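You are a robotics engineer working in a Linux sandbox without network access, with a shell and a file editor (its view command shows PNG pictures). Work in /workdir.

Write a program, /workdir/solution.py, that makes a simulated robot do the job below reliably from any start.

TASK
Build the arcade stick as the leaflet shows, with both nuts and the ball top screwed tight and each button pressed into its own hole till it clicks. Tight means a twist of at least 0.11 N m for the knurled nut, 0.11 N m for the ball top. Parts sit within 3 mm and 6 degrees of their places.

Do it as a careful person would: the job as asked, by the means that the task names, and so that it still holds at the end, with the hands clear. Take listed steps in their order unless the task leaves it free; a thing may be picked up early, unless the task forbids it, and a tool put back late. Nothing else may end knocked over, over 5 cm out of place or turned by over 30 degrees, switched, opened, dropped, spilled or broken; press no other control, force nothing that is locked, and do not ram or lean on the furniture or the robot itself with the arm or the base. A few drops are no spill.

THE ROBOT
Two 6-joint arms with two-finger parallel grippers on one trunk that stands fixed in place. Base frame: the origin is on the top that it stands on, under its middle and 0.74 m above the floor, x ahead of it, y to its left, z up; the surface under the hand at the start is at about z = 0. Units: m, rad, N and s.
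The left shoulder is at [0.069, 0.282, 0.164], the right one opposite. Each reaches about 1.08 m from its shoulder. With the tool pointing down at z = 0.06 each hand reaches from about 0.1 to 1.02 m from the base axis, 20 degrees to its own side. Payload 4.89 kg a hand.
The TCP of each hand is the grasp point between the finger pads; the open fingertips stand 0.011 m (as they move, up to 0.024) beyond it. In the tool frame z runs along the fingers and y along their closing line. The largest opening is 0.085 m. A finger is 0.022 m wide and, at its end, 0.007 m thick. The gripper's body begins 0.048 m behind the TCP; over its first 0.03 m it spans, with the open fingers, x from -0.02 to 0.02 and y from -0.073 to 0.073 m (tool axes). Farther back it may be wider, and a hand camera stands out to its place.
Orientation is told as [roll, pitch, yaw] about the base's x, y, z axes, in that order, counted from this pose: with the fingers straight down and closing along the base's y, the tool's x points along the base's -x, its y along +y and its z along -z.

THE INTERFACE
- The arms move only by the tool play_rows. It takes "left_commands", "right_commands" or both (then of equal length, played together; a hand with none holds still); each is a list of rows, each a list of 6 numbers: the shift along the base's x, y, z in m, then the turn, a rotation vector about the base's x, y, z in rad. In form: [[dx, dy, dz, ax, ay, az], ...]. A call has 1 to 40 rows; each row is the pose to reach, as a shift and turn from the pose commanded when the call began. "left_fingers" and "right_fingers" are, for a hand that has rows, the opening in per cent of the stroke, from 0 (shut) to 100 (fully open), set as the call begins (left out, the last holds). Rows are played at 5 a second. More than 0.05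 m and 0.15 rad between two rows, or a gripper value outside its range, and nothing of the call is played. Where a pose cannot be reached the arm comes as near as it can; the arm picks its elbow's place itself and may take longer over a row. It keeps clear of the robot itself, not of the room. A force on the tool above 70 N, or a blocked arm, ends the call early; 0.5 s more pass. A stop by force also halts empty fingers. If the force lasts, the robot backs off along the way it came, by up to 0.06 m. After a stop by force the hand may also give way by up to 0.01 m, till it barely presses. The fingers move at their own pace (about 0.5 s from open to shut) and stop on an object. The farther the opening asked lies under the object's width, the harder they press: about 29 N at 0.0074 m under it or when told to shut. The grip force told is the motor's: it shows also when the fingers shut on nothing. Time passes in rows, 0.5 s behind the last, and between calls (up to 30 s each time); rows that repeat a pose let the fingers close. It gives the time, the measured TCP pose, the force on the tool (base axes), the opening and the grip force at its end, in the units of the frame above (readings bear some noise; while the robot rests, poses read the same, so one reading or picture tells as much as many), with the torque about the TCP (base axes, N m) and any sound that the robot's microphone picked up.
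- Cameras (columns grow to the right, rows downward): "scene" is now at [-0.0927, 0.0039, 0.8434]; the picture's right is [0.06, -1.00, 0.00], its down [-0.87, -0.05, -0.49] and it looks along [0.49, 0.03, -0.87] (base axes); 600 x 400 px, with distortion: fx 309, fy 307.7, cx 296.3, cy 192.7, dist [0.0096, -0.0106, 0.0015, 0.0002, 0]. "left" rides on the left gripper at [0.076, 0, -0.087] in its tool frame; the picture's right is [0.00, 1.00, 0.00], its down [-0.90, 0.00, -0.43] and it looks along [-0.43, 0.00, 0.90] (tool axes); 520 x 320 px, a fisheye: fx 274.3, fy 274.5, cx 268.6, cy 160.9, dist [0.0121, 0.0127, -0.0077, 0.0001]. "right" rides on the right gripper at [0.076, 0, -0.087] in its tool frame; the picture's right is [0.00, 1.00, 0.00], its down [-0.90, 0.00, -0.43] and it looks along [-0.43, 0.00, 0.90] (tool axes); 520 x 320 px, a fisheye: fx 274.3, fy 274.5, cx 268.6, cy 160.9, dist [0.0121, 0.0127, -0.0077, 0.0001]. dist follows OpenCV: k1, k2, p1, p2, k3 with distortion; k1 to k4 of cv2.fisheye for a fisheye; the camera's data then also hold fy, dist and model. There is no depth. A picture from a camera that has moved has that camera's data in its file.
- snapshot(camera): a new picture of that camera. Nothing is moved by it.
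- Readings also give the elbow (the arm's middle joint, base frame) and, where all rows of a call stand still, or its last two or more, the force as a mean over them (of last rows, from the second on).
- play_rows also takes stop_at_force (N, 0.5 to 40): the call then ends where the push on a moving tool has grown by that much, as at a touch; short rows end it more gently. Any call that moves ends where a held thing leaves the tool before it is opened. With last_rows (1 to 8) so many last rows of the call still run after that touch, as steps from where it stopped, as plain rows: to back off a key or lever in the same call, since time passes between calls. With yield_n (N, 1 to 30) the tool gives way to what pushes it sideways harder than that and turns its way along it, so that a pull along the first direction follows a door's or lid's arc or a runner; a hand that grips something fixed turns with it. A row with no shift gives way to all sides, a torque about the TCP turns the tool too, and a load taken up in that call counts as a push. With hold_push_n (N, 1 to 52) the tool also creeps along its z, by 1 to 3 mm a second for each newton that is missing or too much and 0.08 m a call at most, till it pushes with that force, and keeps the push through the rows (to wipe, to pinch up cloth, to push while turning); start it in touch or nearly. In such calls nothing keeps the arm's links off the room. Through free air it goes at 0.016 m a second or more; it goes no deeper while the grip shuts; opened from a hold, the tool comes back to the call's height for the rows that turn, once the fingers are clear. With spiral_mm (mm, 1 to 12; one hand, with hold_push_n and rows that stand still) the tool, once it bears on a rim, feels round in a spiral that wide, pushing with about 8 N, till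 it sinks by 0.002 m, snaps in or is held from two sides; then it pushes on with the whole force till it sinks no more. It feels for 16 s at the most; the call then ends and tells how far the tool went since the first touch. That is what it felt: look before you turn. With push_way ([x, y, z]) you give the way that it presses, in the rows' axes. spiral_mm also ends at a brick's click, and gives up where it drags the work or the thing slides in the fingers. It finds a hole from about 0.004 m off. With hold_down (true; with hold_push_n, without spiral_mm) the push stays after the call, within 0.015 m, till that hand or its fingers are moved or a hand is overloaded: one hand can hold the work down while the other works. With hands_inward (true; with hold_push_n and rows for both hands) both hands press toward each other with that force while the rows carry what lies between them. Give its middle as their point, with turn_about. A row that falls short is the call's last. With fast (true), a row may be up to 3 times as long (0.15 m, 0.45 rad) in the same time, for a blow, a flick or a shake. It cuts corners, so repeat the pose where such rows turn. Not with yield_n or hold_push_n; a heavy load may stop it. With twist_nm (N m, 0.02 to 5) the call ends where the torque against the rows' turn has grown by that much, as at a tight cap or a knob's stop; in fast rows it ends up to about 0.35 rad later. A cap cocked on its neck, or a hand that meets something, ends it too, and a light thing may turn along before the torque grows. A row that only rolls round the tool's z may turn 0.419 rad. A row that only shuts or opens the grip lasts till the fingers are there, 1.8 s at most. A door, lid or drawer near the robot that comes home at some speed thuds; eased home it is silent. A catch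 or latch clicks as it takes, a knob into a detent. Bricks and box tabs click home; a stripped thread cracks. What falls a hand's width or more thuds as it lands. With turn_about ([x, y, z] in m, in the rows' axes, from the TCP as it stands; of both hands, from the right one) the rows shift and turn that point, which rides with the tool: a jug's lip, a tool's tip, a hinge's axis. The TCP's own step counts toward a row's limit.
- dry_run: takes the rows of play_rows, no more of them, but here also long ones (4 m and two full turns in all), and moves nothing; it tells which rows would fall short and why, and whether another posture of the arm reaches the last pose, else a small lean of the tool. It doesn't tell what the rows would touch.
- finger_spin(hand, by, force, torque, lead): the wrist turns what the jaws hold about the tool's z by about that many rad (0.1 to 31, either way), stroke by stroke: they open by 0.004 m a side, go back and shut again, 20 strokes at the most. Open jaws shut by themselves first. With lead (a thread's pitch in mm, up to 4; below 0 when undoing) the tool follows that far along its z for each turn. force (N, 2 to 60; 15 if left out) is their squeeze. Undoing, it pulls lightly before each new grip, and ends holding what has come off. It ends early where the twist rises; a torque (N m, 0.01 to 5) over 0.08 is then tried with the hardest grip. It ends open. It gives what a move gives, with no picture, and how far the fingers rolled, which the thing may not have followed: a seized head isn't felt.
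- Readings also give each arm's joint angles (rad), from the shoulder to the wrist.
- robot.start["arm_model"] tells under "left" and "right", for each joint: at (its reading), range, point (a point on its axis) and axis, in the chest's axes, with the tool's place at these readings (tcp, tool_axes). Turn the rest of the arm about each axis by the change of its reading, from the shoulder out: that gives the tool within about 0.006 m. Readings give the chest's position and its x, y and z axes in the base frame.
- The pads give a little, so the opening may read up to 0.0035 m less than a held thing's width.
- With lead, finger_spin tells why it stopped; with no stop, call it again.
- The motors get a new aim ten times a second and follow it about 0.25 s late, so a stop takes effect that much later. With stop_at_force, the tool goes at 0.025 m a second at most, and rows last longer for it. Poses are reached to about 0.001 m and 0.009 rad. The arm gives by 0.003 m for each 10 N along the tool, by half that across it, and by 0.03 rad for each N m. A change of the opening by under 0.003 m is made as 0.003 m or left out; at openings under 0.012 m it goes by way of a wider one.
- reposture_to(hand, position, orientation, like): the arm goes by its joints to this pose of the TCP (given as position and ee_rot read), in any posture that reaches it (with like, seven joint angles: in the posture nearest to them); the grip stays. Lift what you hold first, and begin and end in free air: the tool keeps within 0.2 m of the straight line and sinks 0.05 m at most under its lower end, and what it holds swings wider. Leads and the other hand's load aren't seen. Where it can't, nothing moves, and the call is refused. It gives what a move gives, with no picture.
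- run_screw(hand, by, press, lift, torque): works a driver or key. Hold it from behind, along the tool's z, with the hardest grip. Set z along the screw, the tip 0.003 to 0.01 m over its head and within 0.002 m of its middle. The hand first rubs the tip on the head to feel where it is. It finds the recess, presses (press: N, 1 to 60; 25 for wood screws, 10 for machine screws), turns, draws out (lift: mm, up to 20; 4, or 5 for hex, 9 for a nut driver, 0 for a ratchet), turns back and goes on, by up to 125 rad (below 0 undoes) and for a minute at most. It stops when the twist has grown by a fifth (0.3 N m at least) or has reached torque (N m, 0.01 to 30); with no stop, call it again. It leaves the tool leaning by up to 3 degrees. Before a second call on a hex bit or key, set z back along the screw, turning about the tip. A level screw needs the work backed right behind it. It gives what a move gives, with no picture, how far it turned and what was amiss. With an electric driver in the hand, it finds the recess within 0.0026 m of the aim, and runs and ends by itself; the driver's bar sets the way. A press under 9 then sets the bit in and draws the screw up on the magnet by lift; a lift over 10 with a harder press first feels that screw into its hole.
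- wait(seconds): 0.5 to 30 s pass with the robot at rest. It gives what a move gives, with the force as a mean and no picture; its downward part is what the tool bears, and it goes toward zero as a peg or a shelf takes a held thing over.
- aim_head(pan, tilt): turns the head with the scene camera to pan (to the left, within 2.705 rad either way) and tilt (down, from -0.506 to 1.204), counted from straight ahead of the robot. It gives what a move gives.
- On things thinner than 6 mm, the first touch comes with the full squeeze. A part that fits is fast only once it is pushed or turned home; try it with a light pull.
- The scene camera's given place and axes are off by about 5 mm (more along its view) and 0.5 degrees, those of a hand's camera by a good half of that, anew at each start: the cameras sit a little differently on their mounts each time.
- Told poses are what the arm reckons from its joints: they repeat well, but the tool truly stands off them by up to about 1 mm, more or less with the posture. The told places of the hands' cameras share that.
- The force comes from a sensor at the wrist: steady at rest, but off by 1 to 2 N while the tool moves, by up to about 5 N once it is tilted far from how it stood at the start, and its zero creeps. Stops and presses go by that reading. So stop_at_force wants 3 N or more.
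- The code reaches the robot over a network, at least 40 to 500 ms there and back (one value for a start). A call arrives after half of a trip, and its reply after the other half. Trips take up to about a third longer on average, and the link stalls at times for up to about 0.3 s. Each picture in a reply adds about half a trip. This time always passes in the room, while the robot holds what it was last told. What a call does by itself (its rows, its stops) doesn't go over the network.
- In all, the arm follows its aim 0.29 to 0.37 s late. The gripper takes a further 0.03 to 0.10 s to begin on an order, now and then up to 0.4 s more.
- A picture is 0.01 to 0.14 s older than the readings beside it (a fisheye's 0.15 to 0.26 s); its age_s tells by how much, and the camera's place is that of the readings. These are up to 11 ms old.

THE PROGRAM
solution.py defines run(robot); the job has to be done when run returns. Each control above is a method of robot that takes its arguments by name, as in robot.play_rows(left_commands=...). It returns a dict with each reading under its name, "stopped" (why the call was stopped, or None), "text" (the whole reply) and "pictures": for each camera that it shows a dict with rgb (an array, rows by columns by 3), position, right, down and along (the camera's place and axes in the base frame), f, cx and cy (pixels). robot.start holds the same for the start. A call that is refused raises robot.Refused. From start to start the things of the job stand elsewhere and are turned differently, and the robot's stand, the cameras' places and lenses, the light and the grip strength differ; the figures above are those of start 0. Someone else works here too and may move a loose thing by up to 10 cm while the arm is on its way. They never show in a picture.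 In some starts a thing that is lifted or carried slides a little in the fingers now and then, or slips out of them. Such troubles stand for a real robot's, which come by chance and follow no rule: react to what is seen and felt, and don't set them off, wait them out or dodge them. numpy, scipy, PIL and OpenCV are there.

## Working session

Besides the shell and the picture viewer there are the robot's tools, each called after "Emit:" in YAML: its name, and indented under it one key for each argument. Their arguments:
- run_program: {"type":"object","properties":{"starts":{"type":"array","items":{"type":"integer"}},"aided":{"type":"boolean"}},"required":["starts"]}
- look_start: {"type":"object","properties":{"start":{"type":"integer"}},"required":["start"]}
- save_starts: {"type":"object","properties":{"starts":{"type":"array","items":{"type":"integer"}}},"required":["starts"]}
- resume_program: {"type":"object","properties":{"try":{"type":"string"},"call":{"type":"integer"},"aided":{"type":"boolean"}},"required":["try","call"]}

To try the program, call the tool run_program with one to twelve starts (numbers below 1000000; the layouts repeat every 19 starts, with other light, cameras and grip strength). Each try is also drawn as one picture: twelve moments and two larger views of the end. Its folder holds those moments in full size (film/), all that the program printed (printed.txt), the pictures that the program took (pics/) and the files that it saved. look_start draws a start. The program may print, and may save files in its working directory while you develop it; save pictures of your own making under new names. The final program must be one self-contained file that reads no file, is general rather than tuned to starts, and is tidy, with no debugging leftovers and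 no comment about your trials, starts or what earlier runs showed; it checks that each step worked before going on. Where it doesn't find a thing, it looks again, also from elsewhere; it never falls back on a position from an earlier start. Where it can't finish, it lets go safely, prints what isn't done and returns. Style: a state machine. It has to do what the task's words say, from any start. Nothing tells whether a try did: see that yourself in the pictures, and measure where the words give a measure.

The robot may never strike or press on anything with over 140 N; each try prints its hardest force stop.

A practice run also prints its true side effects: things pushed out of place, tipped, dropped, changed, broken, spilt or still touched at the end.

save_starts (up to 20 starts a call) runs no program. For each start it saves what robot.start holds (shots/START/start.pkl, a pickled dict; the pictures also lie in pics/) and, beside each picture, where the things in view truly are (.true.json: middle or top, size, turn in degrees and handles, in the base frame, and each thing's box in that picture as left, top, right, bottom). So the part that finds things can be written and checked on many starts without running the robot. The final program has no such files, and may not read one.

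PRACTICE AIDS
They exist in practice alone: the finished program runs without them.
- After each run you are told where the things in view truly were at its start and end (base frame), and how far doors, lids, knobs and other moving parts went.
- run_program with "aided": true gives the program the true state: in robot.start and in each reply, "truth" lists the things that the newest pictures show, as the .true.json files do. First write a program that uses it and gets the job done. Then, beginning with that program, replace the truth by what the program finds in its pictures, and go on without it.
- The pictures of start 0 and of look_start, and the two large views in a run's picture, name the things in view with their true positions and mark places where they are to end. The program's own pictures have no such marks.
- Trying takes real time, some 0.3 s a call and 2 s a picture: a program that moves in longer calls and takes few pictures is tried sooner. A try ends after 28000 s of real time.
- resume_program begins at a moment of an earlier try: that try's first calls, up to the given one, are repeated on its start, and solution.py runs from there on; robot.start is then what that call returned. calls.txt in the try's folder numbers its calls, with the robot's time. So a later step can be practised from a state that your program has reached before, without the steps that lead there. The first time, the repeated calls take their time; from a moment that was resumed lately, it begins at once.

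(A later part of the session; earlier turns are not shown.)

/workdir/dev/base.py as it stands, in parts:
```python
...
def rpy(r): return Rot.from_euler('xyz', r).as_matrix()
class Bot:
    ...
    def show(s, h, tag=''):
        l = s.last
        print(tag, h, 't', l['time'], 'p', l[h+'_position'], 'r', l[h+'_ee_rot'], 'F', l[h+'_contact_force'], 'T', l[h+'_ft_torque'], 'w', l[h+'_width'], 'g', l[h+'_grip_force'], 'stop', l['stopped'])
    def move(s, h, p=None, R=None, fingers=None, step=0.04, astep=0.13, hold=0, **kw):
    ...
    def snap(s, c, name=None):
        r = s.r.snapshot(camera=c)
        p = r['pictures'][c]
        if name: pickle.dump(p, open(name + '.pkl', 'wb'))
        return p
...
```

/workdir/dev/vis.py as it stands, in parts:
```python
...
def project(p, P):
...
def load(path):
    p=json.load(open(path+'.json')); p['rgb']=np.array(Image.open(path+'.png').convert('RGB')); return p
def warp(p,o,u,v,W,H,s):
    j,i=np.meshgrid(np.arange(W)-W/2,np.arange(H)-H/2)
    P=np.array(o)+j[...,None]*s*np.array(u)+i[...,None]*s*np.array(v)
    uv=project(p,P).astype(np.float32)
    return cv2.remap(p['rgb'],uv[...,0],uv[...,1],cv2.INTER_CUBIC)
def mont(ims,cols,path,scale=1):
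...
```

View /workdir/m2.png

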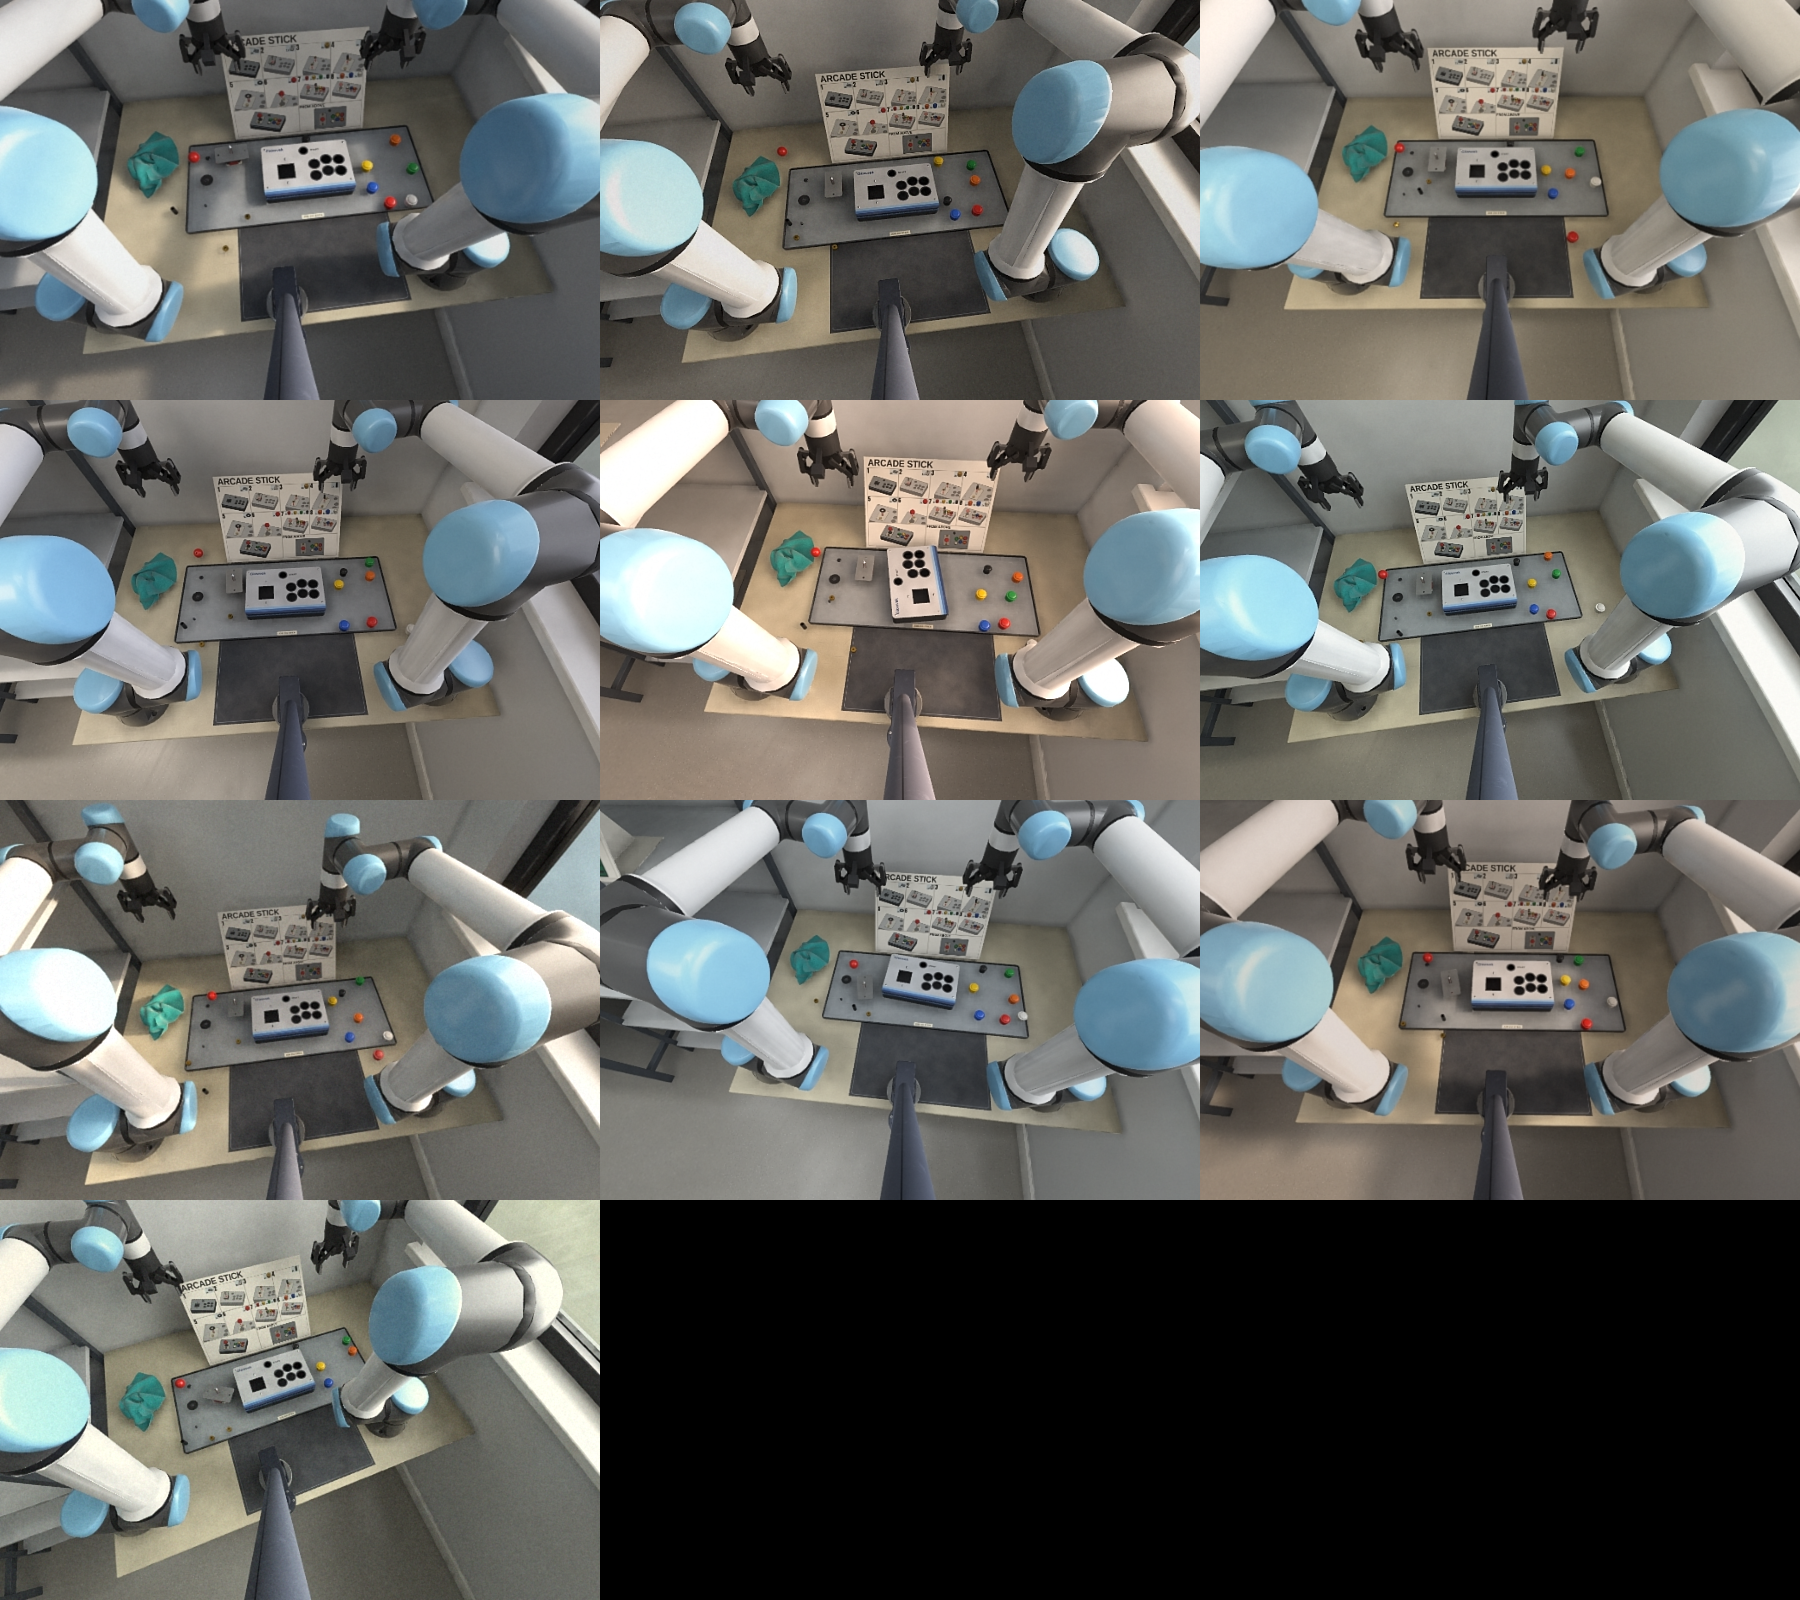

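```bash
cd /workdir
python3 -c "
import sys; sys.path.insert(0,'dev')
from vis import *
L=lambda n: pickle.load(open('runs/002_start0/'+n+'.pkl','rb'))
a=np.radians(-91); u=np.array([np.cos(a),np.sin(a),0]); v=np.array([-np.sin(a),np.cos(a),0])
ims=[]
for n in ('r_0','r_1','r_2'):
    im=warp(L(n),[0.363,0,0.062],u,-v,1120,760,0.00025)
    g=cv2.GaussianBlur(cv2.cvtColor(im,cv2.COLOR_RGB2GRAY),(0,0),1)
    for th in (40,115):
        cs,_=cv2.findContours((g<th).astype(np.uint8),cv2.RETR_LIST,cv2.CHAIN_APPROX_NONE)
        for c in cs:
            A=cv2.contourArea(c)
            if 5000<A<50000:
                (x,y),(w,h),an=cv2.minAreaRect(c)
                print(n,th,round((x-560)/4,1),round(-(y-380)/4,1),round(w/4,1),round(h/4,1),round(an,1),round(A/w/h,2))
    ims.append(im)
mont(ims[:1],1,'a.png')
"
```

```text
r_0 40 12.2 -88.5 12.5 217.5 90.0 0.66
r_0 40 18.1 -29.8 27.5 27.8 90.0 0.78
r_0 40 87.4 -22.0 27.5 27.2 90.0 0.79
r_0 40 53.0 -18.4 27.3 27.6 74.7 0.79
r_0 40 -61.4 -8.3 47.0 46.6 89.7 0.56
r_0 40 17.8 7.1 27.8 27.5 90.0 0.79
r_0 40 87.4 14.7 27.6 28.1 45.0 0.78
r_0 40 52.7 18.3 27.2 28.1 41.6 0.78
r_0 40 -6.8 54.1 22.8 22.0 90.0 0.79
r_0 115 129.5 -65.2 29.0 20.5 90.0 0.85
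r_0 115 18.0 -29.6 33.8 34.0 90.0 0.79
r_0 115 87.3 -21.9 33.6 33.8 45.0 0.78
r_0 115 52.8 -18.4 33.8 34.0 90.0 0.78
r_0 115 129.6 -8.0 38.0 20.2 90.0 0.77
r_0 115 -61.4 -8.1 48.2 48.2 0.0 0.98
r_0 115 18.0 7.0 34.0 34.0 90.0 0.79
r_0 115 87.4 14.7 33.9 33.8 45.0 0.79
r_0 115 52.7 18.4 33.9 34.1 45.0 0.79
r_0 115 -6.8 54.4 29.2 28.5 90.0 0.79
r_0 115 -133.5 42.5 72.5 13.0 90.0 0.79
r_1 40 -38.0 -86.9 15.8 204.0 90.0 0.71
r_1 40 130.0 -59.1 71.2 19.5 90.0 0.63
r_1 40 15.1 -31.2 23.3 27.4 15.7 0.53
r_1 40 81.3 -23.0 26.4 26.3 85.6 0.79
r_1 40 47.8 -19.0 26.9 26.1 43.7 0.73
r_1 40 -64.7 -9.4 46.4 46.1 89.7 0.57
r_1 40 13.4 5.6 27.2 27.2 90.0 0.78
r_1 40 81.5 13.2 26.6 27.0 60.3 0.78
r_1 40 47.5 16.8 26.8 27.3 51.3 0.79
r_1 40 80.7 89.4 27.0 115.8 78.9 0.14
r_1 115 124.9 -58.4 72.8 29.8 90.0 0.53
r_1 115 13.3 -30.6 33.1 33.1 71.6 0.78
r_1 115 81.2 -22.0 30.9 31.9 71.6 0.78
r_1 115 47.6 -19.4 32.8 32.8 90.0 0.78
r_1 115 -64.6 -9.4 47.8 47.2 90.0 0.99
r_1 115 13.4 5.8 33.5 33.2 90.0 0.78
r_1 115 81.7 13.1 32.9 32.8 53.1 0.78
r_1 115 47.6 16.9 33.2 33.2 45.0 0.79
r_2 40 45.0 -85.8 18.0 189.5 90.0 0.73
r_2 40 19.1 -30.6 27.5 21.1 83.4 0.62
r_2 40 91.2 -22.7 27.0 27.6 45.0 0.79
r_2 40 -56.5 -9.0 46.4 45.8 89.7 0.75
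r_2 40 21.3 6.4 25.9 27.5 16.6 0.72
r_2 40 90.9 13.8 27.1 27.6 26.6 0.78
r_2 40 56.4 17.6 27.2 26.8 90.0 0.78
r_2 40 56.4 86.0 12.5 136.8 90.0 0.25
r_2 115 22.3 -30.3 33.3 33.3 36.9 0.78
r_2 115 91.1 -22.5 33.4 33.4 45.0 0.79
r_2 115 56.8 -19.0 33.5 33.5 33.7 0.78
r_2 115 -56.6 -8.9 47.6 47.5 89.5 0.98
r_2 115 22.1 6.1 33.2 33.2 90.0 0.79
r_2 115 91.2 13.8 33.5 33.5 90.0 0.78
r_2 115 56.6 17.6 33.2 33.8 0.0 0.79
```

View /workdir/a.png

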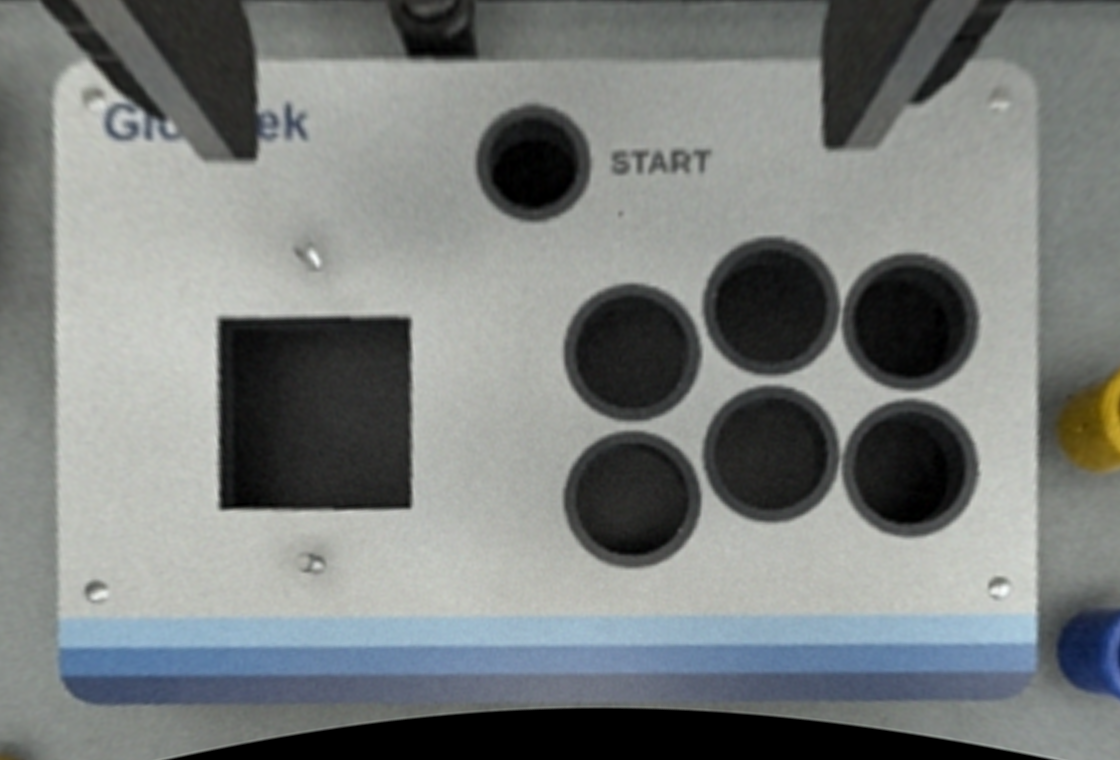

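```bash
cd /workdir; cat dev/base.py > solution.py; cat >> solution.py <<'EOF'
def Rz(a): return rpy([0, 0, math.radians(a)])
def Ry(a): return rpy([0, math.radians(a), 0])
def run(robot):
    b = Bot(robot)
    b.move('left', [0.35, 0.4, 0.25]); b.move('right', [0.35, -0.35, 0.25])
    k = 0
    for h, sg in (('right', -1), ('left', 1)):
        for yaw in (0, 60 * sg, 120 * sg, 175*sg, 0, -60 * sg, -110 * sg):
            for z, pit in ((0.14, 0), (0.10, 0), (0.12, 15)):
                R = Rz(yaw) @ Ry(pit)
                b.move(h, np.array([0.36, -0.03, z]) + Rz(yaw) @ [0.01, 0, 0], R, hold=3); b.show(h)
                print(b.last[h + '_joint angles'], b.last.get(h + " joints allow a turn about the tool's z of"))
                b.snap(h, 'c_%s_%d' % (h, k)); k += 1
        b.move(h, [0.35, 0.35 * sg, 0.2], np.eye(3))
    for w in (0.085, 0.06, 0.045, 0.033, 0.02, 0.012, 0.0):
        b.move('left', fingers=w, hold=3); b.show('left', str(w)); b.snap('left', 'f_%d' % (w * 1000))
    for w in (0.0, 0.015, 0.033, 0.056, 0.085):
        b.move('left', [0.32, 0.23, 0.04], fingers=w, hold=2)
        b.move('left', [0.32, 0.23, 0.01], step=0.001, stop_at_force=4); b.show('left', 'touch %g' % w); print(b.last['text'][-300:] if w == 0 else '')
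        r = robot.wait(seconds=0.5); print(r['left_position'], r['left_contact_force'])
    b.move('left', [0.3, 0.214, 0.12])
    b.move('left', [0.36, 0.214, 0.10], Ry(-45), hold=2); b.snap('left', 's_0')
    b.move('left', [0.38, 0.214, 0.065], Ry(-45), hold=2); b.show('left'); b.snap('left', 's_1')
    b.move('left', [0.36, 0.3, 0.12], Ry(-45), hold=2)
    b.move('left', [0.38, 0.31, 0.055], Ry(-45), hold=2); b.show('left'); b.snap('left', 's_2')
    b.move('left', [0.36, 0.3, 0.15], np.eye(3), hold=2)
    b.move('right', [0.35, -0.31, 0.06], Ry(-45), hold=2); b.snap('right', 's_3')
EOF
```

```text
(no output)
```

Emit:
run_program:
  starts: [0]

```text
start 0: the program ran to its end; ended at 165 s after 128 calls; force stops 1, the hardest at 70 N; side effects: none; picture: runs/004_start0/film.png
truly, at the start (base frame, m): arcade stick case middle [0.363, 0.0, 0.034], turned -91.0 degrees; lever unit middle [0.43, 0.214, 0.041], turned 72.0 degrees; shaft cover middle [0.285, 0.328, 0.02], turned -167.0 degrees; dust washer middle [0.376, 0.3, 0.018], turned -91.0 degrees; knurled nut middle [0.25, 0.185, 0.012], turned -116.0 degrees; knurled nut middle [0.25, 0.257, 0.012], turned -145.0 degrees; ball top middle [0.435, 0.313, 0.021], turned -19.0 degrees; small start button middle [0.489, 0.035, 0.019], turned -68.0 degrees; green arcade button middle [0.464, -0.312, 0.019], turned 59.0 degrees; yellow arcade button middle [0.36, -0.185, 0.019], turned -91.0 degrees; red arcade button middle [0.249, -0.235, 0.019], turned 115.0 degrees; white arcade button middle [0.241, -0.301, 0.019], turned 163.0 degrees; blue arcade button middle [0.285, -0.184, 0.019], turned -91.0 degrees; orange arcade button middle [0.39, -0.31, 0.019], turned 143.0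 degrees; arcade stick leaflet middle [0.625, 0.0, 0.133], turned -90.0 degrees; microfibre cloth middle [0.453, 0.472, 0.019], its own corners [[0.443, 0.539, 0.001], [0.343, 0.473, 0.01], [0.379, 0.451, 0.049], [0.596, 0.472, 0.001]], 28% lying open
truly, at the end (base frame, m): arcade stick case middle [0.363, 0.0, 0.034], turned -91.0 degrees; lever unit middle [0.43, 0.214, 0.041], turned 72.0 degrees; shaft cover middle [0.285, 0.328, 0.02], turned -167.0 degrees; dust washer middle [0.376, 0.3, 0.018], turned -91.0 degrees; knurled nut middle [0.25, 0.185, 0.012], turned -116.0 degrees; knurled nut middle [0.25, 0.257, 0.012], turned -145.0 degrees; ball top middle [0.435, 0.313, 0.021], turned -19.0 degrees; small start button middle [0.489, 0.035, 0.019], turned -68.0 degrees; green arcade button middle [0.464, -0.312, 0.019], turned 59.0 degrees; yellow arcade button middle [0.36, -0.185, 0.019], turned -91.0 degrees; red arcade button middle [0.249, -0.235, 0.019], turned 115.0 degrees; white arcade button middle [0.241, -0.301, 0.019], turned 163.0 degrees; blue arcade button middle [0.285, -0.184, 0.019], turned -91.0 degrees; orange arcade button middle [0.39, -0.31, 0.019], turned 143.0 degrees; grey job tray middle [0.363, 0.0, 0.011], turned -91.0 degrees; microfibre cloth middle [0.453, 0.472, 0.019], its own corners [[0.443, 0.539, 0.001], [0.343, 0.473, 0.01], [0.379, 0.451, 0.049], [0.596, 0.472, 0.001]], 28% lying open
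1751] r [0.117, 0.094, -0.702] F [0.0, -0.3, -0.2] T [0.05, 0.0, -0.02] w 0.0123 g 0.0 stop None
0.0 left t 126.5 p [0.3558, 0.3578, 0.1751] r [0.117, 0.094, -0.702] F [0.0, -0.4, -0.3] T [0.06, 0.0, -0.02] w 0.0 g 21.0 stop None
touch 0 left t 129.9 p [0.3281, 0.2486, 0.0303] r [0.12, 0.101, -0.703] F [0.3, 1.3, 1.4] T [-0.04, -0.02, 0.0] w 0.0 g 0.0 stop stopped in row 3 (left hand): the force on the tool changed by as much as was asked; the commanded pose now lies on the row's line, as far along as the tool got
0.1641]
chest axes: [[1.0, 0.0, 0.0], [0.0, 1.0, 0.0], [0.0, 0.0, 1.0]]
head pan, tilt: [0.058, 1.063]
stops so far: 1, the hardest at 70 N
stopped in row 3 (left hand): the force on the tool changed by as much as was asked; the commanded pose now lies on the row's line, as far along as the tool got
[0.3281, 0.2485, 0.0303] [-0.1, 0.7, 0.6]
touch 0.015 left t 135.1 p [0.3202, 0.2302, 0.0316] r [0.119, 0.101, -0.704] F [-0.4, 0.5, 0.9] T [-0.07, -0.03, 0.0] w 0.0148 g 0.1 stop stopped in row 11 (left hand): the force on the tool changed by as much as was asked; the commanded pose now lies on the row's line, as far along as the tool got

[0.3203, 0.2301, 0.0316] [-0.3, 0.4, 0.3]
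touch 0.033 left t 140.3 p [0.3201, 0.2299, 0.0319] r [0.119, 0.101, -0.704] F [0.0, 0.1, -0.1] T [-0.01, -0.02, -0.02] w 0.0328 g 0.1 stop stopped in row 11 (left hand): the force on the tool changed by as much as was asked; the commanded pose now lies on the row's line, as far along as the tool got

[0.3201, 0.2299, 0.0319] [0.0, 0.0, 0.3]
touch 0.056 left t 145.9 p [0.3196, 0.2301, 0.0296] r [0.119, 0.101, -0.704] F [-0.3, 0.0, 0.7] T [-0.03, -0.06, 0.0] w 0.056 g 0.0 stop stopped in row 13 (left hand): the force on the tool changed by as much as was asked; the commanded pose now lies on the row's line, as far along as the tool got

[0.3196, 0.2301, 0.0296] [-0.2, 0.0, 0.5]
touch 0.085 left t 153.1 p [0.3209, 0.2303, 0.0225] r [0.117, 0.101, -0.704] F [0.0, 0.7, 1.4] T [-0.08, 0.0, -0.02] w 0.0851 g 0.0 stop stopped in row 21 (left hand): the force on the tool changed by as much as was asked; the commanded pose now lies on the row's line, as far along as the tool got

[0.3209, 0.2302, 0.0225] [0.0, 0.6, 1.4]
 left t 158.9 p [0.349, 0.2142, 0.1021] r [0.086, -0.618, -0.171] F [-0.3, -0.8, -0.3] T [0.1, -0.03, 0.1] w 0.0848 g 0.0 stop None
 left t 160.9 p [0.3489, 0.2142, 0.1021] r [0.086, -0.618, -0.171] F [-0.4, -0.6, -0.4] T [0.08, -0.05, 0.08] w 0.0848 g 0.1 stop None
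```

```bash
cd /workdir; cut -c1-330 runs/004_start0/printed.txt | sed -n 1,96p | awk 'NR%2==1 || NR>36' | sed 's/F \[.*g 0.. stop//' 
```

```text
 right t 7.3 p [0.3696, -0.0298, 0.1394] r [0.002, 0.0, -0.002]  None
 right t 9.2 p [0.3702, -0.0305, 0.0996] r [0.002, 0.0, -0.002]  None
 right t 11.3 p [0.3702, -0.0301, 0.1198] r [-0.002, 0.26, 0.0]  None
 right t 14.6 p [0.3648, -0.0391, 0.1402] r [0.004, 0.002, -1.044]  None
 right t 16.4 p [0.3652, -0.0388, 0.1004] r [0.004, 0.002, -1.044]  None
 right t 18.5 p [0.3652, -0.0385, 0.1201] r [0.002, 0.258, -1.042]  None
 right t 21.8 p [0.3548, -0.0389, 0.1396] r [0.002, 0.0, -2.091]  None
 right t 23.7 p [0.3552, -0.0386, 0.1003] r [0.002, 0.0, -2.091]  None
 right t 25.8 p [0.3547, -0.0385, 0.1195] r [-0.002, 0.258, -2.093]  None
 right t 27.5 p [0.3539, -0.0371, 0.1273] r [-0.037, 0.166, -2.452]  None
 right t 29.3 p [0.3539, -0.0371, 0.0875] r [-0.037, 0.166, -2.45]  None
 right t 30.6 p [0.3548, -0.0387, 0.0939] r [0.016, 0.236, -2.43]  None
 right t 36.9 p [0.3751, -0.0377, 0.1143] r [-0.142, 0.021, 0.602]  None
 right t 38.8 p [0.375, -0.0376, 0.0743] r [-0.142, 0.021, 0.602]  None
 right t 40.8 p [0.3747, -0.038, 0.0946] r [0.014, 0.236, 0.625]  None
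 right t 44.1 p [0.3702, -0.029, 0.1141] r [-0.14, 0.024, 1.646]  None
 right t 46.0 p [0.3702, -0.0291, 0.0741] r [-0.14, 0.024, 1.646]  None
 right t 48.0 p [0.3695, -0.029, 0.0942] r [0.01, 0.235, 1.672]  None
 right t 50.9 p [0.3618, -0.0281, 0.1143] r [-0.138, 0.024, 2.524]  None
[0.63, 0.089, 0.0, 2.164, 2.391, 1.55, -1.894] [4.887, -1.047]
 right t 52.8 p [0.3622, -0.0281, 0.0741] r [-0.138, 0.024, 2.524]  None
[0.63, 0.169, 0.0, 2.21, 2.517, 1.55, -1.894] [4.887, -1.047]
 right t 54.9 p [0.3617, -0.0278, 0.0945] r [0.012, 0.238, 2.543]  None
[0.757, 0.194, 0.0, 2.086, 2.318, 1.805, -1.787] [4.712, -1.222]
 left t 62.5 p [0.3692, -0.0302, 0.14] r [0.0, 0.0, 0.0]  None
[0.721, 0.215, 0.0, 1.883, 2.098, 1.571, 0.721] [3.665, -2.269]
 left t 64.4 p [0.3696, -0.0294, 0.0997] r [0.0, 0.0, 0.0]  None
[0.719, 0.269, 0.0, 1.934, 2.204, 1.571, 0.719] [3.665, -2.269]
 left t 66.5 p [0.3702, -0.0298, 0.1197] r [-0.002, 0.258, -0.002]  None
[0.648, 0.311, 0.0, 1.778, 1.881, 1.415, 0.63] [3.665, -2.269]
 left t 69.7 p [0.3649, -0.0216, 0.1398] r [-0.001, 0.0, 1.046]  None
[0.714, 0.194, 0.0, 1.911, 2.107, 1.571, 1.759] [4.712, -1.222]
 left t 71.6 p [0.3651, -0.0206, 0.1002] r [-0.001, 0.0, 1.046]  None
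[0.712, 0.248, 0.0, 1.963, 2.211, 1.571, 1.758] [4.712, -1.222]
 left t 73.7 p [0.3654, -0.0215, 0.1198] r [0.0, 0.262, 1.046]  None
[0.592, 0.185, 0.0, 2.014, 2.217, 1.309, 1.639] [4.712, -1.396]
 left t 77.0 p [0.3551, -0.0213, 0.14] r [0.005, 0.001, 2.091]  None
[0.724, 0.182, 0.0, 1.925, 2.107, 1.566, 2.815] [5.76, -0.175]
 left t 78.8 p [0.3552, -0.0211, 0.0997] r [0.005, 0.001, 2.091]  None
[0.724, 0.236, 0.0, 1.979, 2.215, 1.566, 2.813] [5.76, -0.175]
 left t 80.9 p [0.355, -0.0214, 0.1203] r [0.002, 0.26, 2.091]  None
[0.682, 0.129, 0.0, 2.152, 2.524, 1.477, 2.784] [5.76, -0.175]
 left t 82.4 p [0.3541, -0.0224, 0.1251] r [0.021, 0.194, 2.347]  None
[0.712, 0.138, 0.0, 2.098, 2.428, 1.534, 3.06] [6.109, 0.0]
 left t 84.3 p [0.3545, -0.0228, 0.0851] r [0.021, 0.195, 2.346]  None
[0.712, 0.211, 0.0, 2.142, 2.545, 1.534, 3.06] [6.109, 0.0]
 left t 85.6 p [0.356, -0.0211, 0.0949] r [-0.063, 0.29, 2.314]  None
[0.742, 0.19, 0.0, 2.19, 2.676, 1.609, 3.06] [6.109, 0.0]
 left t 91.8 p [0.3758, -0.0219, 0.1152] r [0.113, 0.099, -0.7]  None
[0.75, 0.297, 0.0, 1.826, 2.018, 1.679, 0.051] [2.967, -2.967]
 left t 93.7 p [0.3755, -0.0222, 0.0753] r [0.121, 0.096, -0.707]  None
[0.754, 0.351, 0.0, 1.873, 2.124, 1.686, 0.047] [2.967, -2.967]
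 left t 95.8 p [0.3757, -0.022, 0.0952] r [-0.056, 0.295, -0.74]  None
[0.684, 0.393, 0.0, 1.717, 1.812, 1.532, -0.054] [2.967, -2.967]
 left t 99.1 p [0.3706, -0.0303, 0.1154] r [0.119, 0.094, -1.747]  None
[0.785, 0.253, 0.0, 1.929, 2.227, 1.716, -0.97] [2.094, -4.014]
 left t 101.0 p [0.3706, -0.0301, 0.0751] r [0.119, 0.094, -1.747]  None
[0.784, 0.316, 0.0, 1.972, 2.332, 1.716, -0.97] [2.094, -4.014]
 left t 103.0 p [0.3712, -0.0302, 0.0957] r [-0.058, 0.29, -1.787]  None
[0.812, 0.389, 0.0, 1.744, 1.918, 1.777, -0.946] [2.094, -4.014]
 left t 105.9 p [0.3622, -0.0313, 0.115] r [0.117, 0.092, -2.623]  None
[0.756, 0.206, 0.0, 2.023, 2.367, 1.625, -1.876] [1.047, -4.887]
 left t 107.8 p [0.3622, -0.031, 0.0749] r [0.115, 0.093, -2.623]  None
[0.756, 0.274, 0.0, 2.065, 2.478, 1.625, -1.876] [1.047, -4.887]
 left t 109.9 p [0.3626, -0.0309, 0.0952] r [-0.059, 0.29, -2.658]  None
[0.862, 0.311, 0.0, 1.927, 2.244, 1.868, -1.787] [1.222, -4.712]
0.085 left t 115.2 p [0.3558, 0.3578, 0.1752] r [0.117, 0.096, -0.702]  None
0.06 left t 117.1 p [0.3558, 0.3578, 0.1751] r [0.117, 0.096, -0.702]  None
0.045 left t 119.0 p [0.3558, 0.3578, 0.1751] r [0.117, 0.096, -0.702]  None
0.033 left t 120.9 p [0.3558, 0.3578, 0.1751] r [0.117, 0.096, -0.702]  None
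0.02 left t 122.8 p [0.3558, 0.3578, 0.1751] r [0.117, 0.096, -0.702]  None
0.012 left t 124.7 p [0.3558, 0.3578, 0.1751] r [0.117, 0.094, -0.702]  None
0.0 left t 126.5 p [0.3558, 0.3578, 0.1751] r [0.117, 0.094, -0.702] F [0.0, -0.4, -0.3] T [0.06, 0.0, -0.02] w 0.0 g 21.0 stop None
touch 0 left t 129.9 p [0.3281, 0.2486, 0.0303] r [0.12, 0.101, -0.703]  stopped in row 3 (left hand): the force on the tool changed by as much as was asked; the commanded pose now lies on the row's line, as far along as the tool got
0.1641]
chest axes: [[1.0, 0.0, 0.0], [0.0, 1.0, 0.0], [0.0, 0.0, 1.0]]
head pan, tilt: [0.058, 1.063]
stops so far: 1, the hardest at 70 N
```

View /workdir/runs/004_start0/film.png

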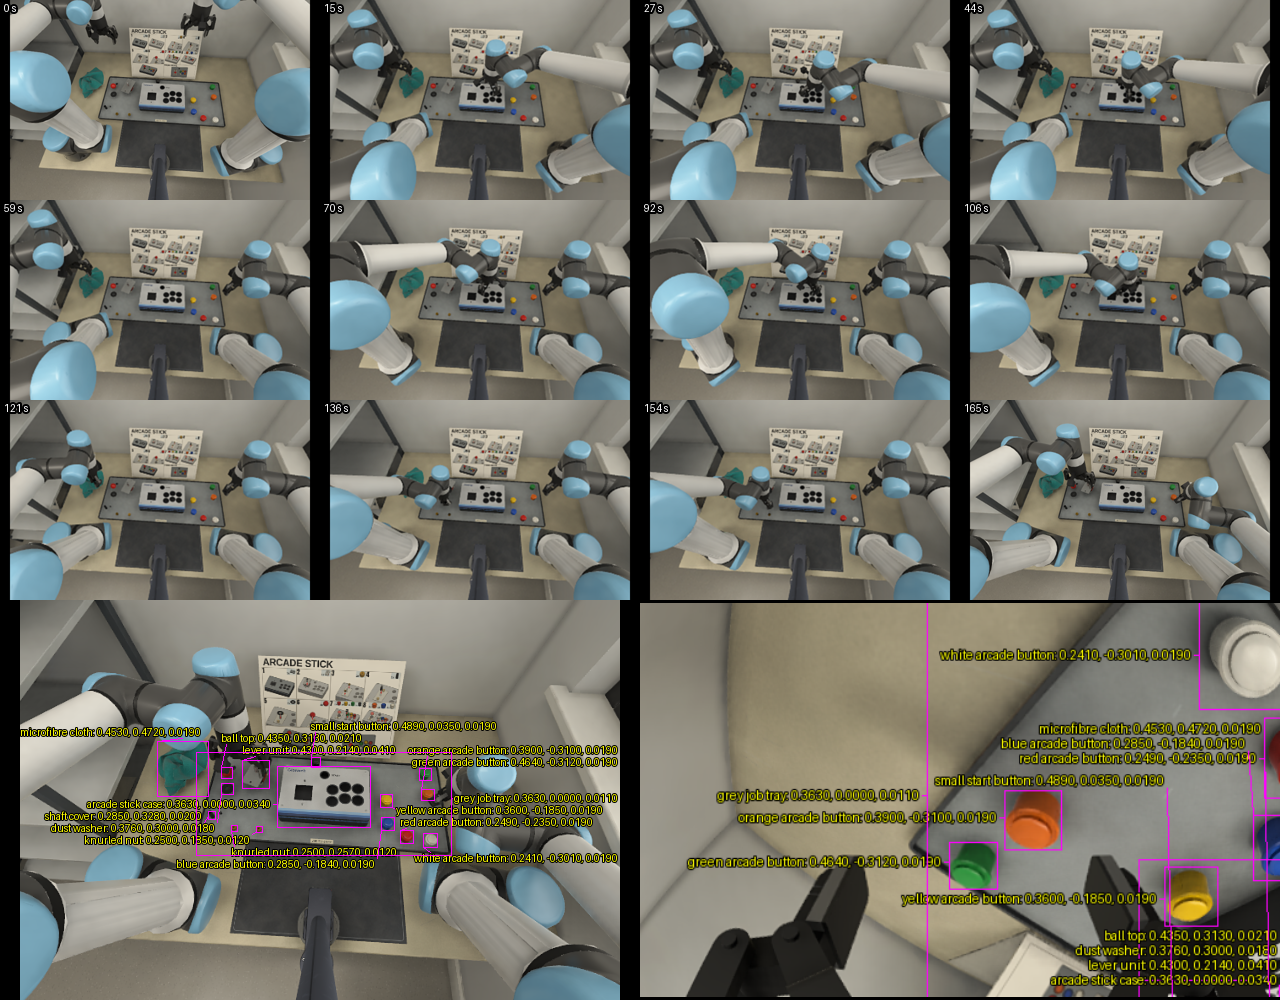

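```bash
cd /workdir
cat > dev/calib0.py <<'EOF'
import sys; sys.path.insert(0,'dev')
from vis import *
from scipy.optimize import least_squares
from scipy.spatial.transform import Rotation as Rot
from scipy.ndimage import map_coordinates
import glob
def rays(p,uv):
    a=(uv[...,0]-p['cx'])/p['f']; b=(uv[...,1]-p['cy'])/p['fy']; td=np.hypot(a,b); th=td.copy(); k=p['dist']
    for _ in range(8):
        t2=th*th; th=td/(1+t2*(k[0]+t2*(k[1]+t2*(k[2]+t2*k[3]))))
    s=np.sin(th)/np.maximum(td,1e-9)
    return np.stack([a*s,b*s,np.cos(th)],-1)
def axes(p): return np.stack([p['right'],p['down'],p['along']],1)
H=np.array([[22,-31.5],[22,7.5],[59,-19.5],[59,19.5],[96,-23.5],[96,15.5],[-4,57.5]])*1e-3
rad=np.array([18]*6+[15.2])*1e-3
sq=np.array([-62,-8.5,25.5,25.5])*1e-3
def corr(p,c):
    q=dict(p); A=axes(p); A=Rot.from_matrix(A).as_matrix(); q['position']=np.array(p['position'])+A@c[:3]; A=A@Rot.from_rotvec(c[3:]).as_matrix()
    q['right'],q['down'],q['along']=A.T; return q
def W(case,xy):
    c,s=np.cos(case[3]),np.sin(case[3]); return np.stack([case[0]+c*xy[...,0]-s*xy[...,1],case[1]+s*xy[...,0]+c*xy[...,1],0*xy[...,0]+case[2]],-1)
def edges(p,case,span):
    g=cv2.cvtColor(p['rgb'],cv2.COLOR_RGB2GRAY).astype(float)
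    an=np.arange(48)*np.pi/24; n=np.stack([np.cos(an),np.sin(an)],1)
    pts=[H[i]+n*rad[i] for i in range(7)]; nn=[n]*7; ids=[np.full(48,i) for i in range(7)]
    t=np.linspace(-0.021,0.021,16)
    for k,(a,b) in enumerate([(1,0),(0,1),(-1,0),(0,-1)]):
        pts.append(sq[:2]+np.array([a,b])*sq[2:]+t[:,None]*np.array([-b,a])); nn.append(np.tile([a,b],(16,1))); ids.append(np.full(16,7+k))
    pts=np.vstack(pts); nn=np.vstack(nn); ids=np.concatenate(ids)
    d=np.linspace(-span,span,41)
    uv=project(p,W(case,pts[:,None]+d[None,:,None]*nn[:,None]))
    ok=(uv[...,0].min(1)>2)&(uv[...,0].max(1)<517)&(uv[...,1].min(1)>2)&(uv[...,1].max(1)<200)
    I=map_coordinates(g,[uv[...,1],uv[...,0]],order=1)
    hi=I[:,-6:].mean(1); 
    out=[];oid=[]
    for i in np.where(ok)[0]:
        if hi[i]<130 or I[i,-6:].min()<0.85*hi[i]: continue
        lo=I[i,8:12].mean() if span<0.003 else 0.35*hi[i]
        if lo>0.6*hi[i]: continue
        m=(hi[i]+lo)/2; j=np.where(I[i]<m)[0]
        if not len(j): continue
        j=j[-1]
        if j>=35: continue
        f=(m-I[i,j])/(I[i,j+1]-I[i,j]); out.append(uv[i,j]*(1-f)+uv[i,j+1]*f); oid.append(ids[i])
    return np.array(out).reshape(-1,2),np.array(oid,int)
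def res(p,case,r,ids,H,rad,sq):
    d=r@axes(p).T; o=p['position']; X=o+d*((case[2]-o[2])/d[:,2])[:,None]
    c,s=np.cos(case[3]),np.sin(case[3]); x=X[:,0]-case[0]; y=X[:,1]-case[1]; xy=np.stack([c*x+s*y,-s*x+c*y],1)
    e=np.zeros(len(ids)); m=ids<7
    e[m]=np.linalg.norm(xy[m]-H[ids[m]],axis=1)-rad[ids[m]]
    for k,(a,b) in enumerate([(1,0),(0,1),(-1,0),(0,-1)]):
        m=ids==7+k; e[m]=(xy[m]-sq[:2])@[a,b]-sq[2+k%2]
    return e*1e3
for h in ('right','left'):
    P=[pickle.load(open(f,'rb')) for f in sorted(glob.glob(f'runs/004_start0/c_{h}_*.pkl'),key=lambda f:int(f.split('_')[-1][:-4]))]
    case=np.array([0.363,0,0.052,np.radians(-91)]); c=np.zeros(6)
    for it,span in enumerate([0.007,0.006,0.004,0.0025,0.0025]):
        E=[edges(corr(p,c),case,span) for p in P]; Rr=[rays(p,e[0]) for p,e in zip(P,E)]
        def unp(x):
            if it<2: return x[:6],x[6:10],H,rad,sq
            return x[:6],np.r_[0.363+0*x[6],0,x[8],x[9]] if False else x[6:10],H+x[10:24].reshape(7,2),rad+np.r_[[x[24]]*6,x[25]],sq+x[26:30]
        def f(x):
            c,ca,h_,r_,s_=unp(x)
            return np.concatenate([res(corr(p,c),ca,r,e[1],h_,r_,s_) for p,r,e in zip(P,Rr,E)]+[[(ca[0]-0.363)*1e4*(it>=2),ca[1]*1e4*(it>=2),(s_[0]-sq[0])*1, ]])
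        s=least_squares(f,np.r_[c,case,np.zeros(20)],loss='soft_l1',f_scale=0.3,x_scale=1e-3)
        c,case,H,rad,sq=unp(s.x)
        print(h,it,sum(len(e[1]) for e in E),np.round(c*1e3,2),np.round(case*1e3,2),np.median(abs(s.fun)))
    print(np.round(H*1e3,2).tolist(),rad*1e3,sq*1e3,np.degrees(case[3]))
    for p,r,e in zip(P,Rr,E):
        if len(e[1])<60: continue
        s=least_squares(lambda x:res(corr(p,c),case+x,r,e[1],H,rad,sq),np.zeros(4),loss='soft_l1',f_scale=0.2,x_scale=1e-3)
        print(len(e[1]),np.round(s.x*1e3,2),round(np.median(abs(s.fun)),3),end=' | ')
    print()
    pickle.dump(c,open(f'dev/cal0_{h}.pkl','wb'))
EOF
python3 dev/calib0.py
```

```text
right 0 3887 [-1.72  0.08 -1.8   8.99 -2.52 -3.28] [ 3.63900e+02  5.90000e-01  5.34100e+01 -1.58308e+03] 0.1354595674944465
right 1 3889 [-1.75  0.09 -1.82  9.02 -2.35 -3.69] [ 3.63880e+02  5.90000e-01  5.34100e+01 -1.58262e+03] 0.1372337982973471
right 2 4311 [-1.71 -0.02 -1.88  8.38 -2.63 -3.38] [  363.       0.      53.39 -1582.68] 0.09826739772699367
right 3 4793 [-1.69  0.03 -1.94  8.47 -2.73 -3.24] [  363.      -0.      53.5  -1583.08] 0.09308706748866868
right 4 4777 [-1.7   0.03 -1.95  8.47 -2.68 -3.2 ] [  363.      -0.      53.5  -1583.16] 0.0930173496656514
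[[21.46, -30.59], [21.41, 8.34], [58.39, -18.62], [58.35, 20.42], [95.3, -22.52], [95.28, 16.32], [-4.56, 58.33]] [18.19547398 18.19547398 18.19547398 18.19547398 18.19547398 18.19547398
 15.22952404] [-62.51681753  -7.5360517   25.39745628  25.36463888] -90.70820762492312
332 [ 0.04  0.04 -0.13  0.01] 0.057 | 265 [ 0.02 -0.12 -0.03  0.17] 0.048 | 245 [ 0.    0.09 -0.02 -0.29] 0.046 | 280 [ 0.04 -0.02 -0.08 -0.77] 0.052 | 207 [ 0.07  0.04 -0.21 -0.34] 0.039 | 211 [ 0.14 -0.22  0.02 -0.4 ] 0.042 | 280 [-0.01 -0.14 -0.01  0.38] 0.054 | 208 [ 0.17 -0.09 -0.03  0.02] 0.053 | 213 [-0.02  0.04 -0.2   0.36] 0.041 | 260 [-0.12  0.18  0.11  1.24] 0.052 | 191 [-0.07  0.07  0.03  0.87] 0.043 | 187 [0.07 0.02 0.06 0.67] 0.04 | 252 [-0.14 -0.11 -0.01 -0.16] 0.046 | 194 [ 0.24  0.18 -0.01 -0.2 ] 0.043 | 212 [-0.12 -0.09 -0.13  0.33] 0.04 | 241 [ 0.06 -0.08  0.09 -0.7 ] 0.039 | 157 [ 0.08 -0.1   0.38 -0.49] 0.039 | 191 [-0.16  0.07  0.13 -0.01] 0.042 | 253 [-0.06 -0.02  0.3   0.12] 0.04 | 188 [ 0.01 -0.15 -0.19  0.65] 0.039 | 210 [ 0.08  0.14 -0.12  0.64] 0.039 | 
left 0 3723 [ 1.39 -1.46  1.78  1.22 -1.09  0.38] [ 3.61510e+02 -1.50000e-01  5.26300e+01 -1.58507e+03] 0.1023189545774246
left 1 3761 [ 1.34 -1.47  1.78  1.13 -0.85  0.58] [ 3.6151e+02 -1.5000e-01  5.2640e+01 -1.5851e+03] 0.1064618564413939
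left 2 4101 [ 1.34 -1.28  1.83  2.05 -0.85  0.61] [  363.      -0.      52.73 -1584.63] 0.0913774493956198
left 3 4580 [ 1.38 -1.39  1.72  1.49 -1.11  0.31] [  363.      -0.      52.73 -1584.66] 0.07820964931751564
left 4 4531 [ 1.38 -1.39  1.73  1.51 -1.08  0.27] [  363.       0.      52.73 -1584.64] 0.07800383368377663
[[21.59, -32.12], [21.6, 6.84], [58.55, -20.13], [58.57, 18.92], [95.47, -24.05], [95.46, 14.8], [-4.36, 56.81]] [18.21316858 18.21316858 18.21316858 18.21316858 18.21316858 18.21316858
 15.25464093] [-62.32873426  -9.00337456  25.40275172  25.38917582] -90.79346654728216
326 [ 0.08 -0.04 -0.04  0.01] 0.051 | 245 [-0.14  0.08  0.05  0.08] 0.055 | 243 [-0.05 -0.12 -0.03 -0.56] 0.055 | 263 [ 0.03 -0.07 -0.25 -0.17] 0.05 | 230 [ 0.12  0.04  0.01 -0.13] 0.038 | 242 [ 0.07  0.09 -0.13 -0.33] 0.045 | 304 [-0.08 -0.01  0.07  0.13] 0.051 | 258 [-0.02  0.04  0.05 -0.43] 0.04 | 256 [ 0.06  0.14 -0.1   0.22] 0.042 | 279 [ 0.05  0.09 -0.01 -0.1 ] 0.046 | 217 [ 0.01 -0.01  0.    0.24] 0.048 | 218 [-0.05 -0.36  0.08  0.28] 0.043 | 213 [-0.11  0.17 -0.05 -0.17] 0.044 | 132 [ 0.21 -0.09 -0.14  0.27] 0.031 | 154 [ 0.03 -0.02 -0.02 -0.39] 0.034 | 183 [ 0.02  0.1  -0.05 -0.06] 0.037 | 114 [-0.01  0.01 -0.03  0.24] 0.037 | 154 [ 0.02 -0.05 -0.07  0.27] 0.044 | 230 [-0.09 -0.04  0.12  0.46] 0.046 | 113 [0.01 0.04 0.1  0.8 ] 0.038 | 157 [ 0.2  -0.14  0.08  0.76] 0.045 | 
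```

```bash
cd /workdir
python3 -c "
import sys; sys.path.insert(0,'dev')
from vis import *
L=lambda n: pickle.load(open('runs/004_start0/'+n+'.pkl','rb'))
mont([L(n)['rgb'] for n in ('s_0','s_2','f_33','f_0')],2,'a.png',1.6)
"; tail -4 runs/004_start0/printed.txt
```

```text
[0.3209, 0.2302, 0.0225] [0.0, 0.6, 1.4]
 left t 158.9 p [0.349, 0.2142, 0.1021] r [0.086, -0.618, -0.171] F [-0.3, -0.8, -0.3] T [0.1, -0.03, 0.1] w 0.0848 g 0.0 stop None
 left t 160.9 p [0.3489, 0.2142, 0.1021] r [0.086, -0.618, -0.171] F [-0.4, -0.6, -0.4] T [0.08, -0.05, 0.08] w 0.0848 g 0.1 stop None
```

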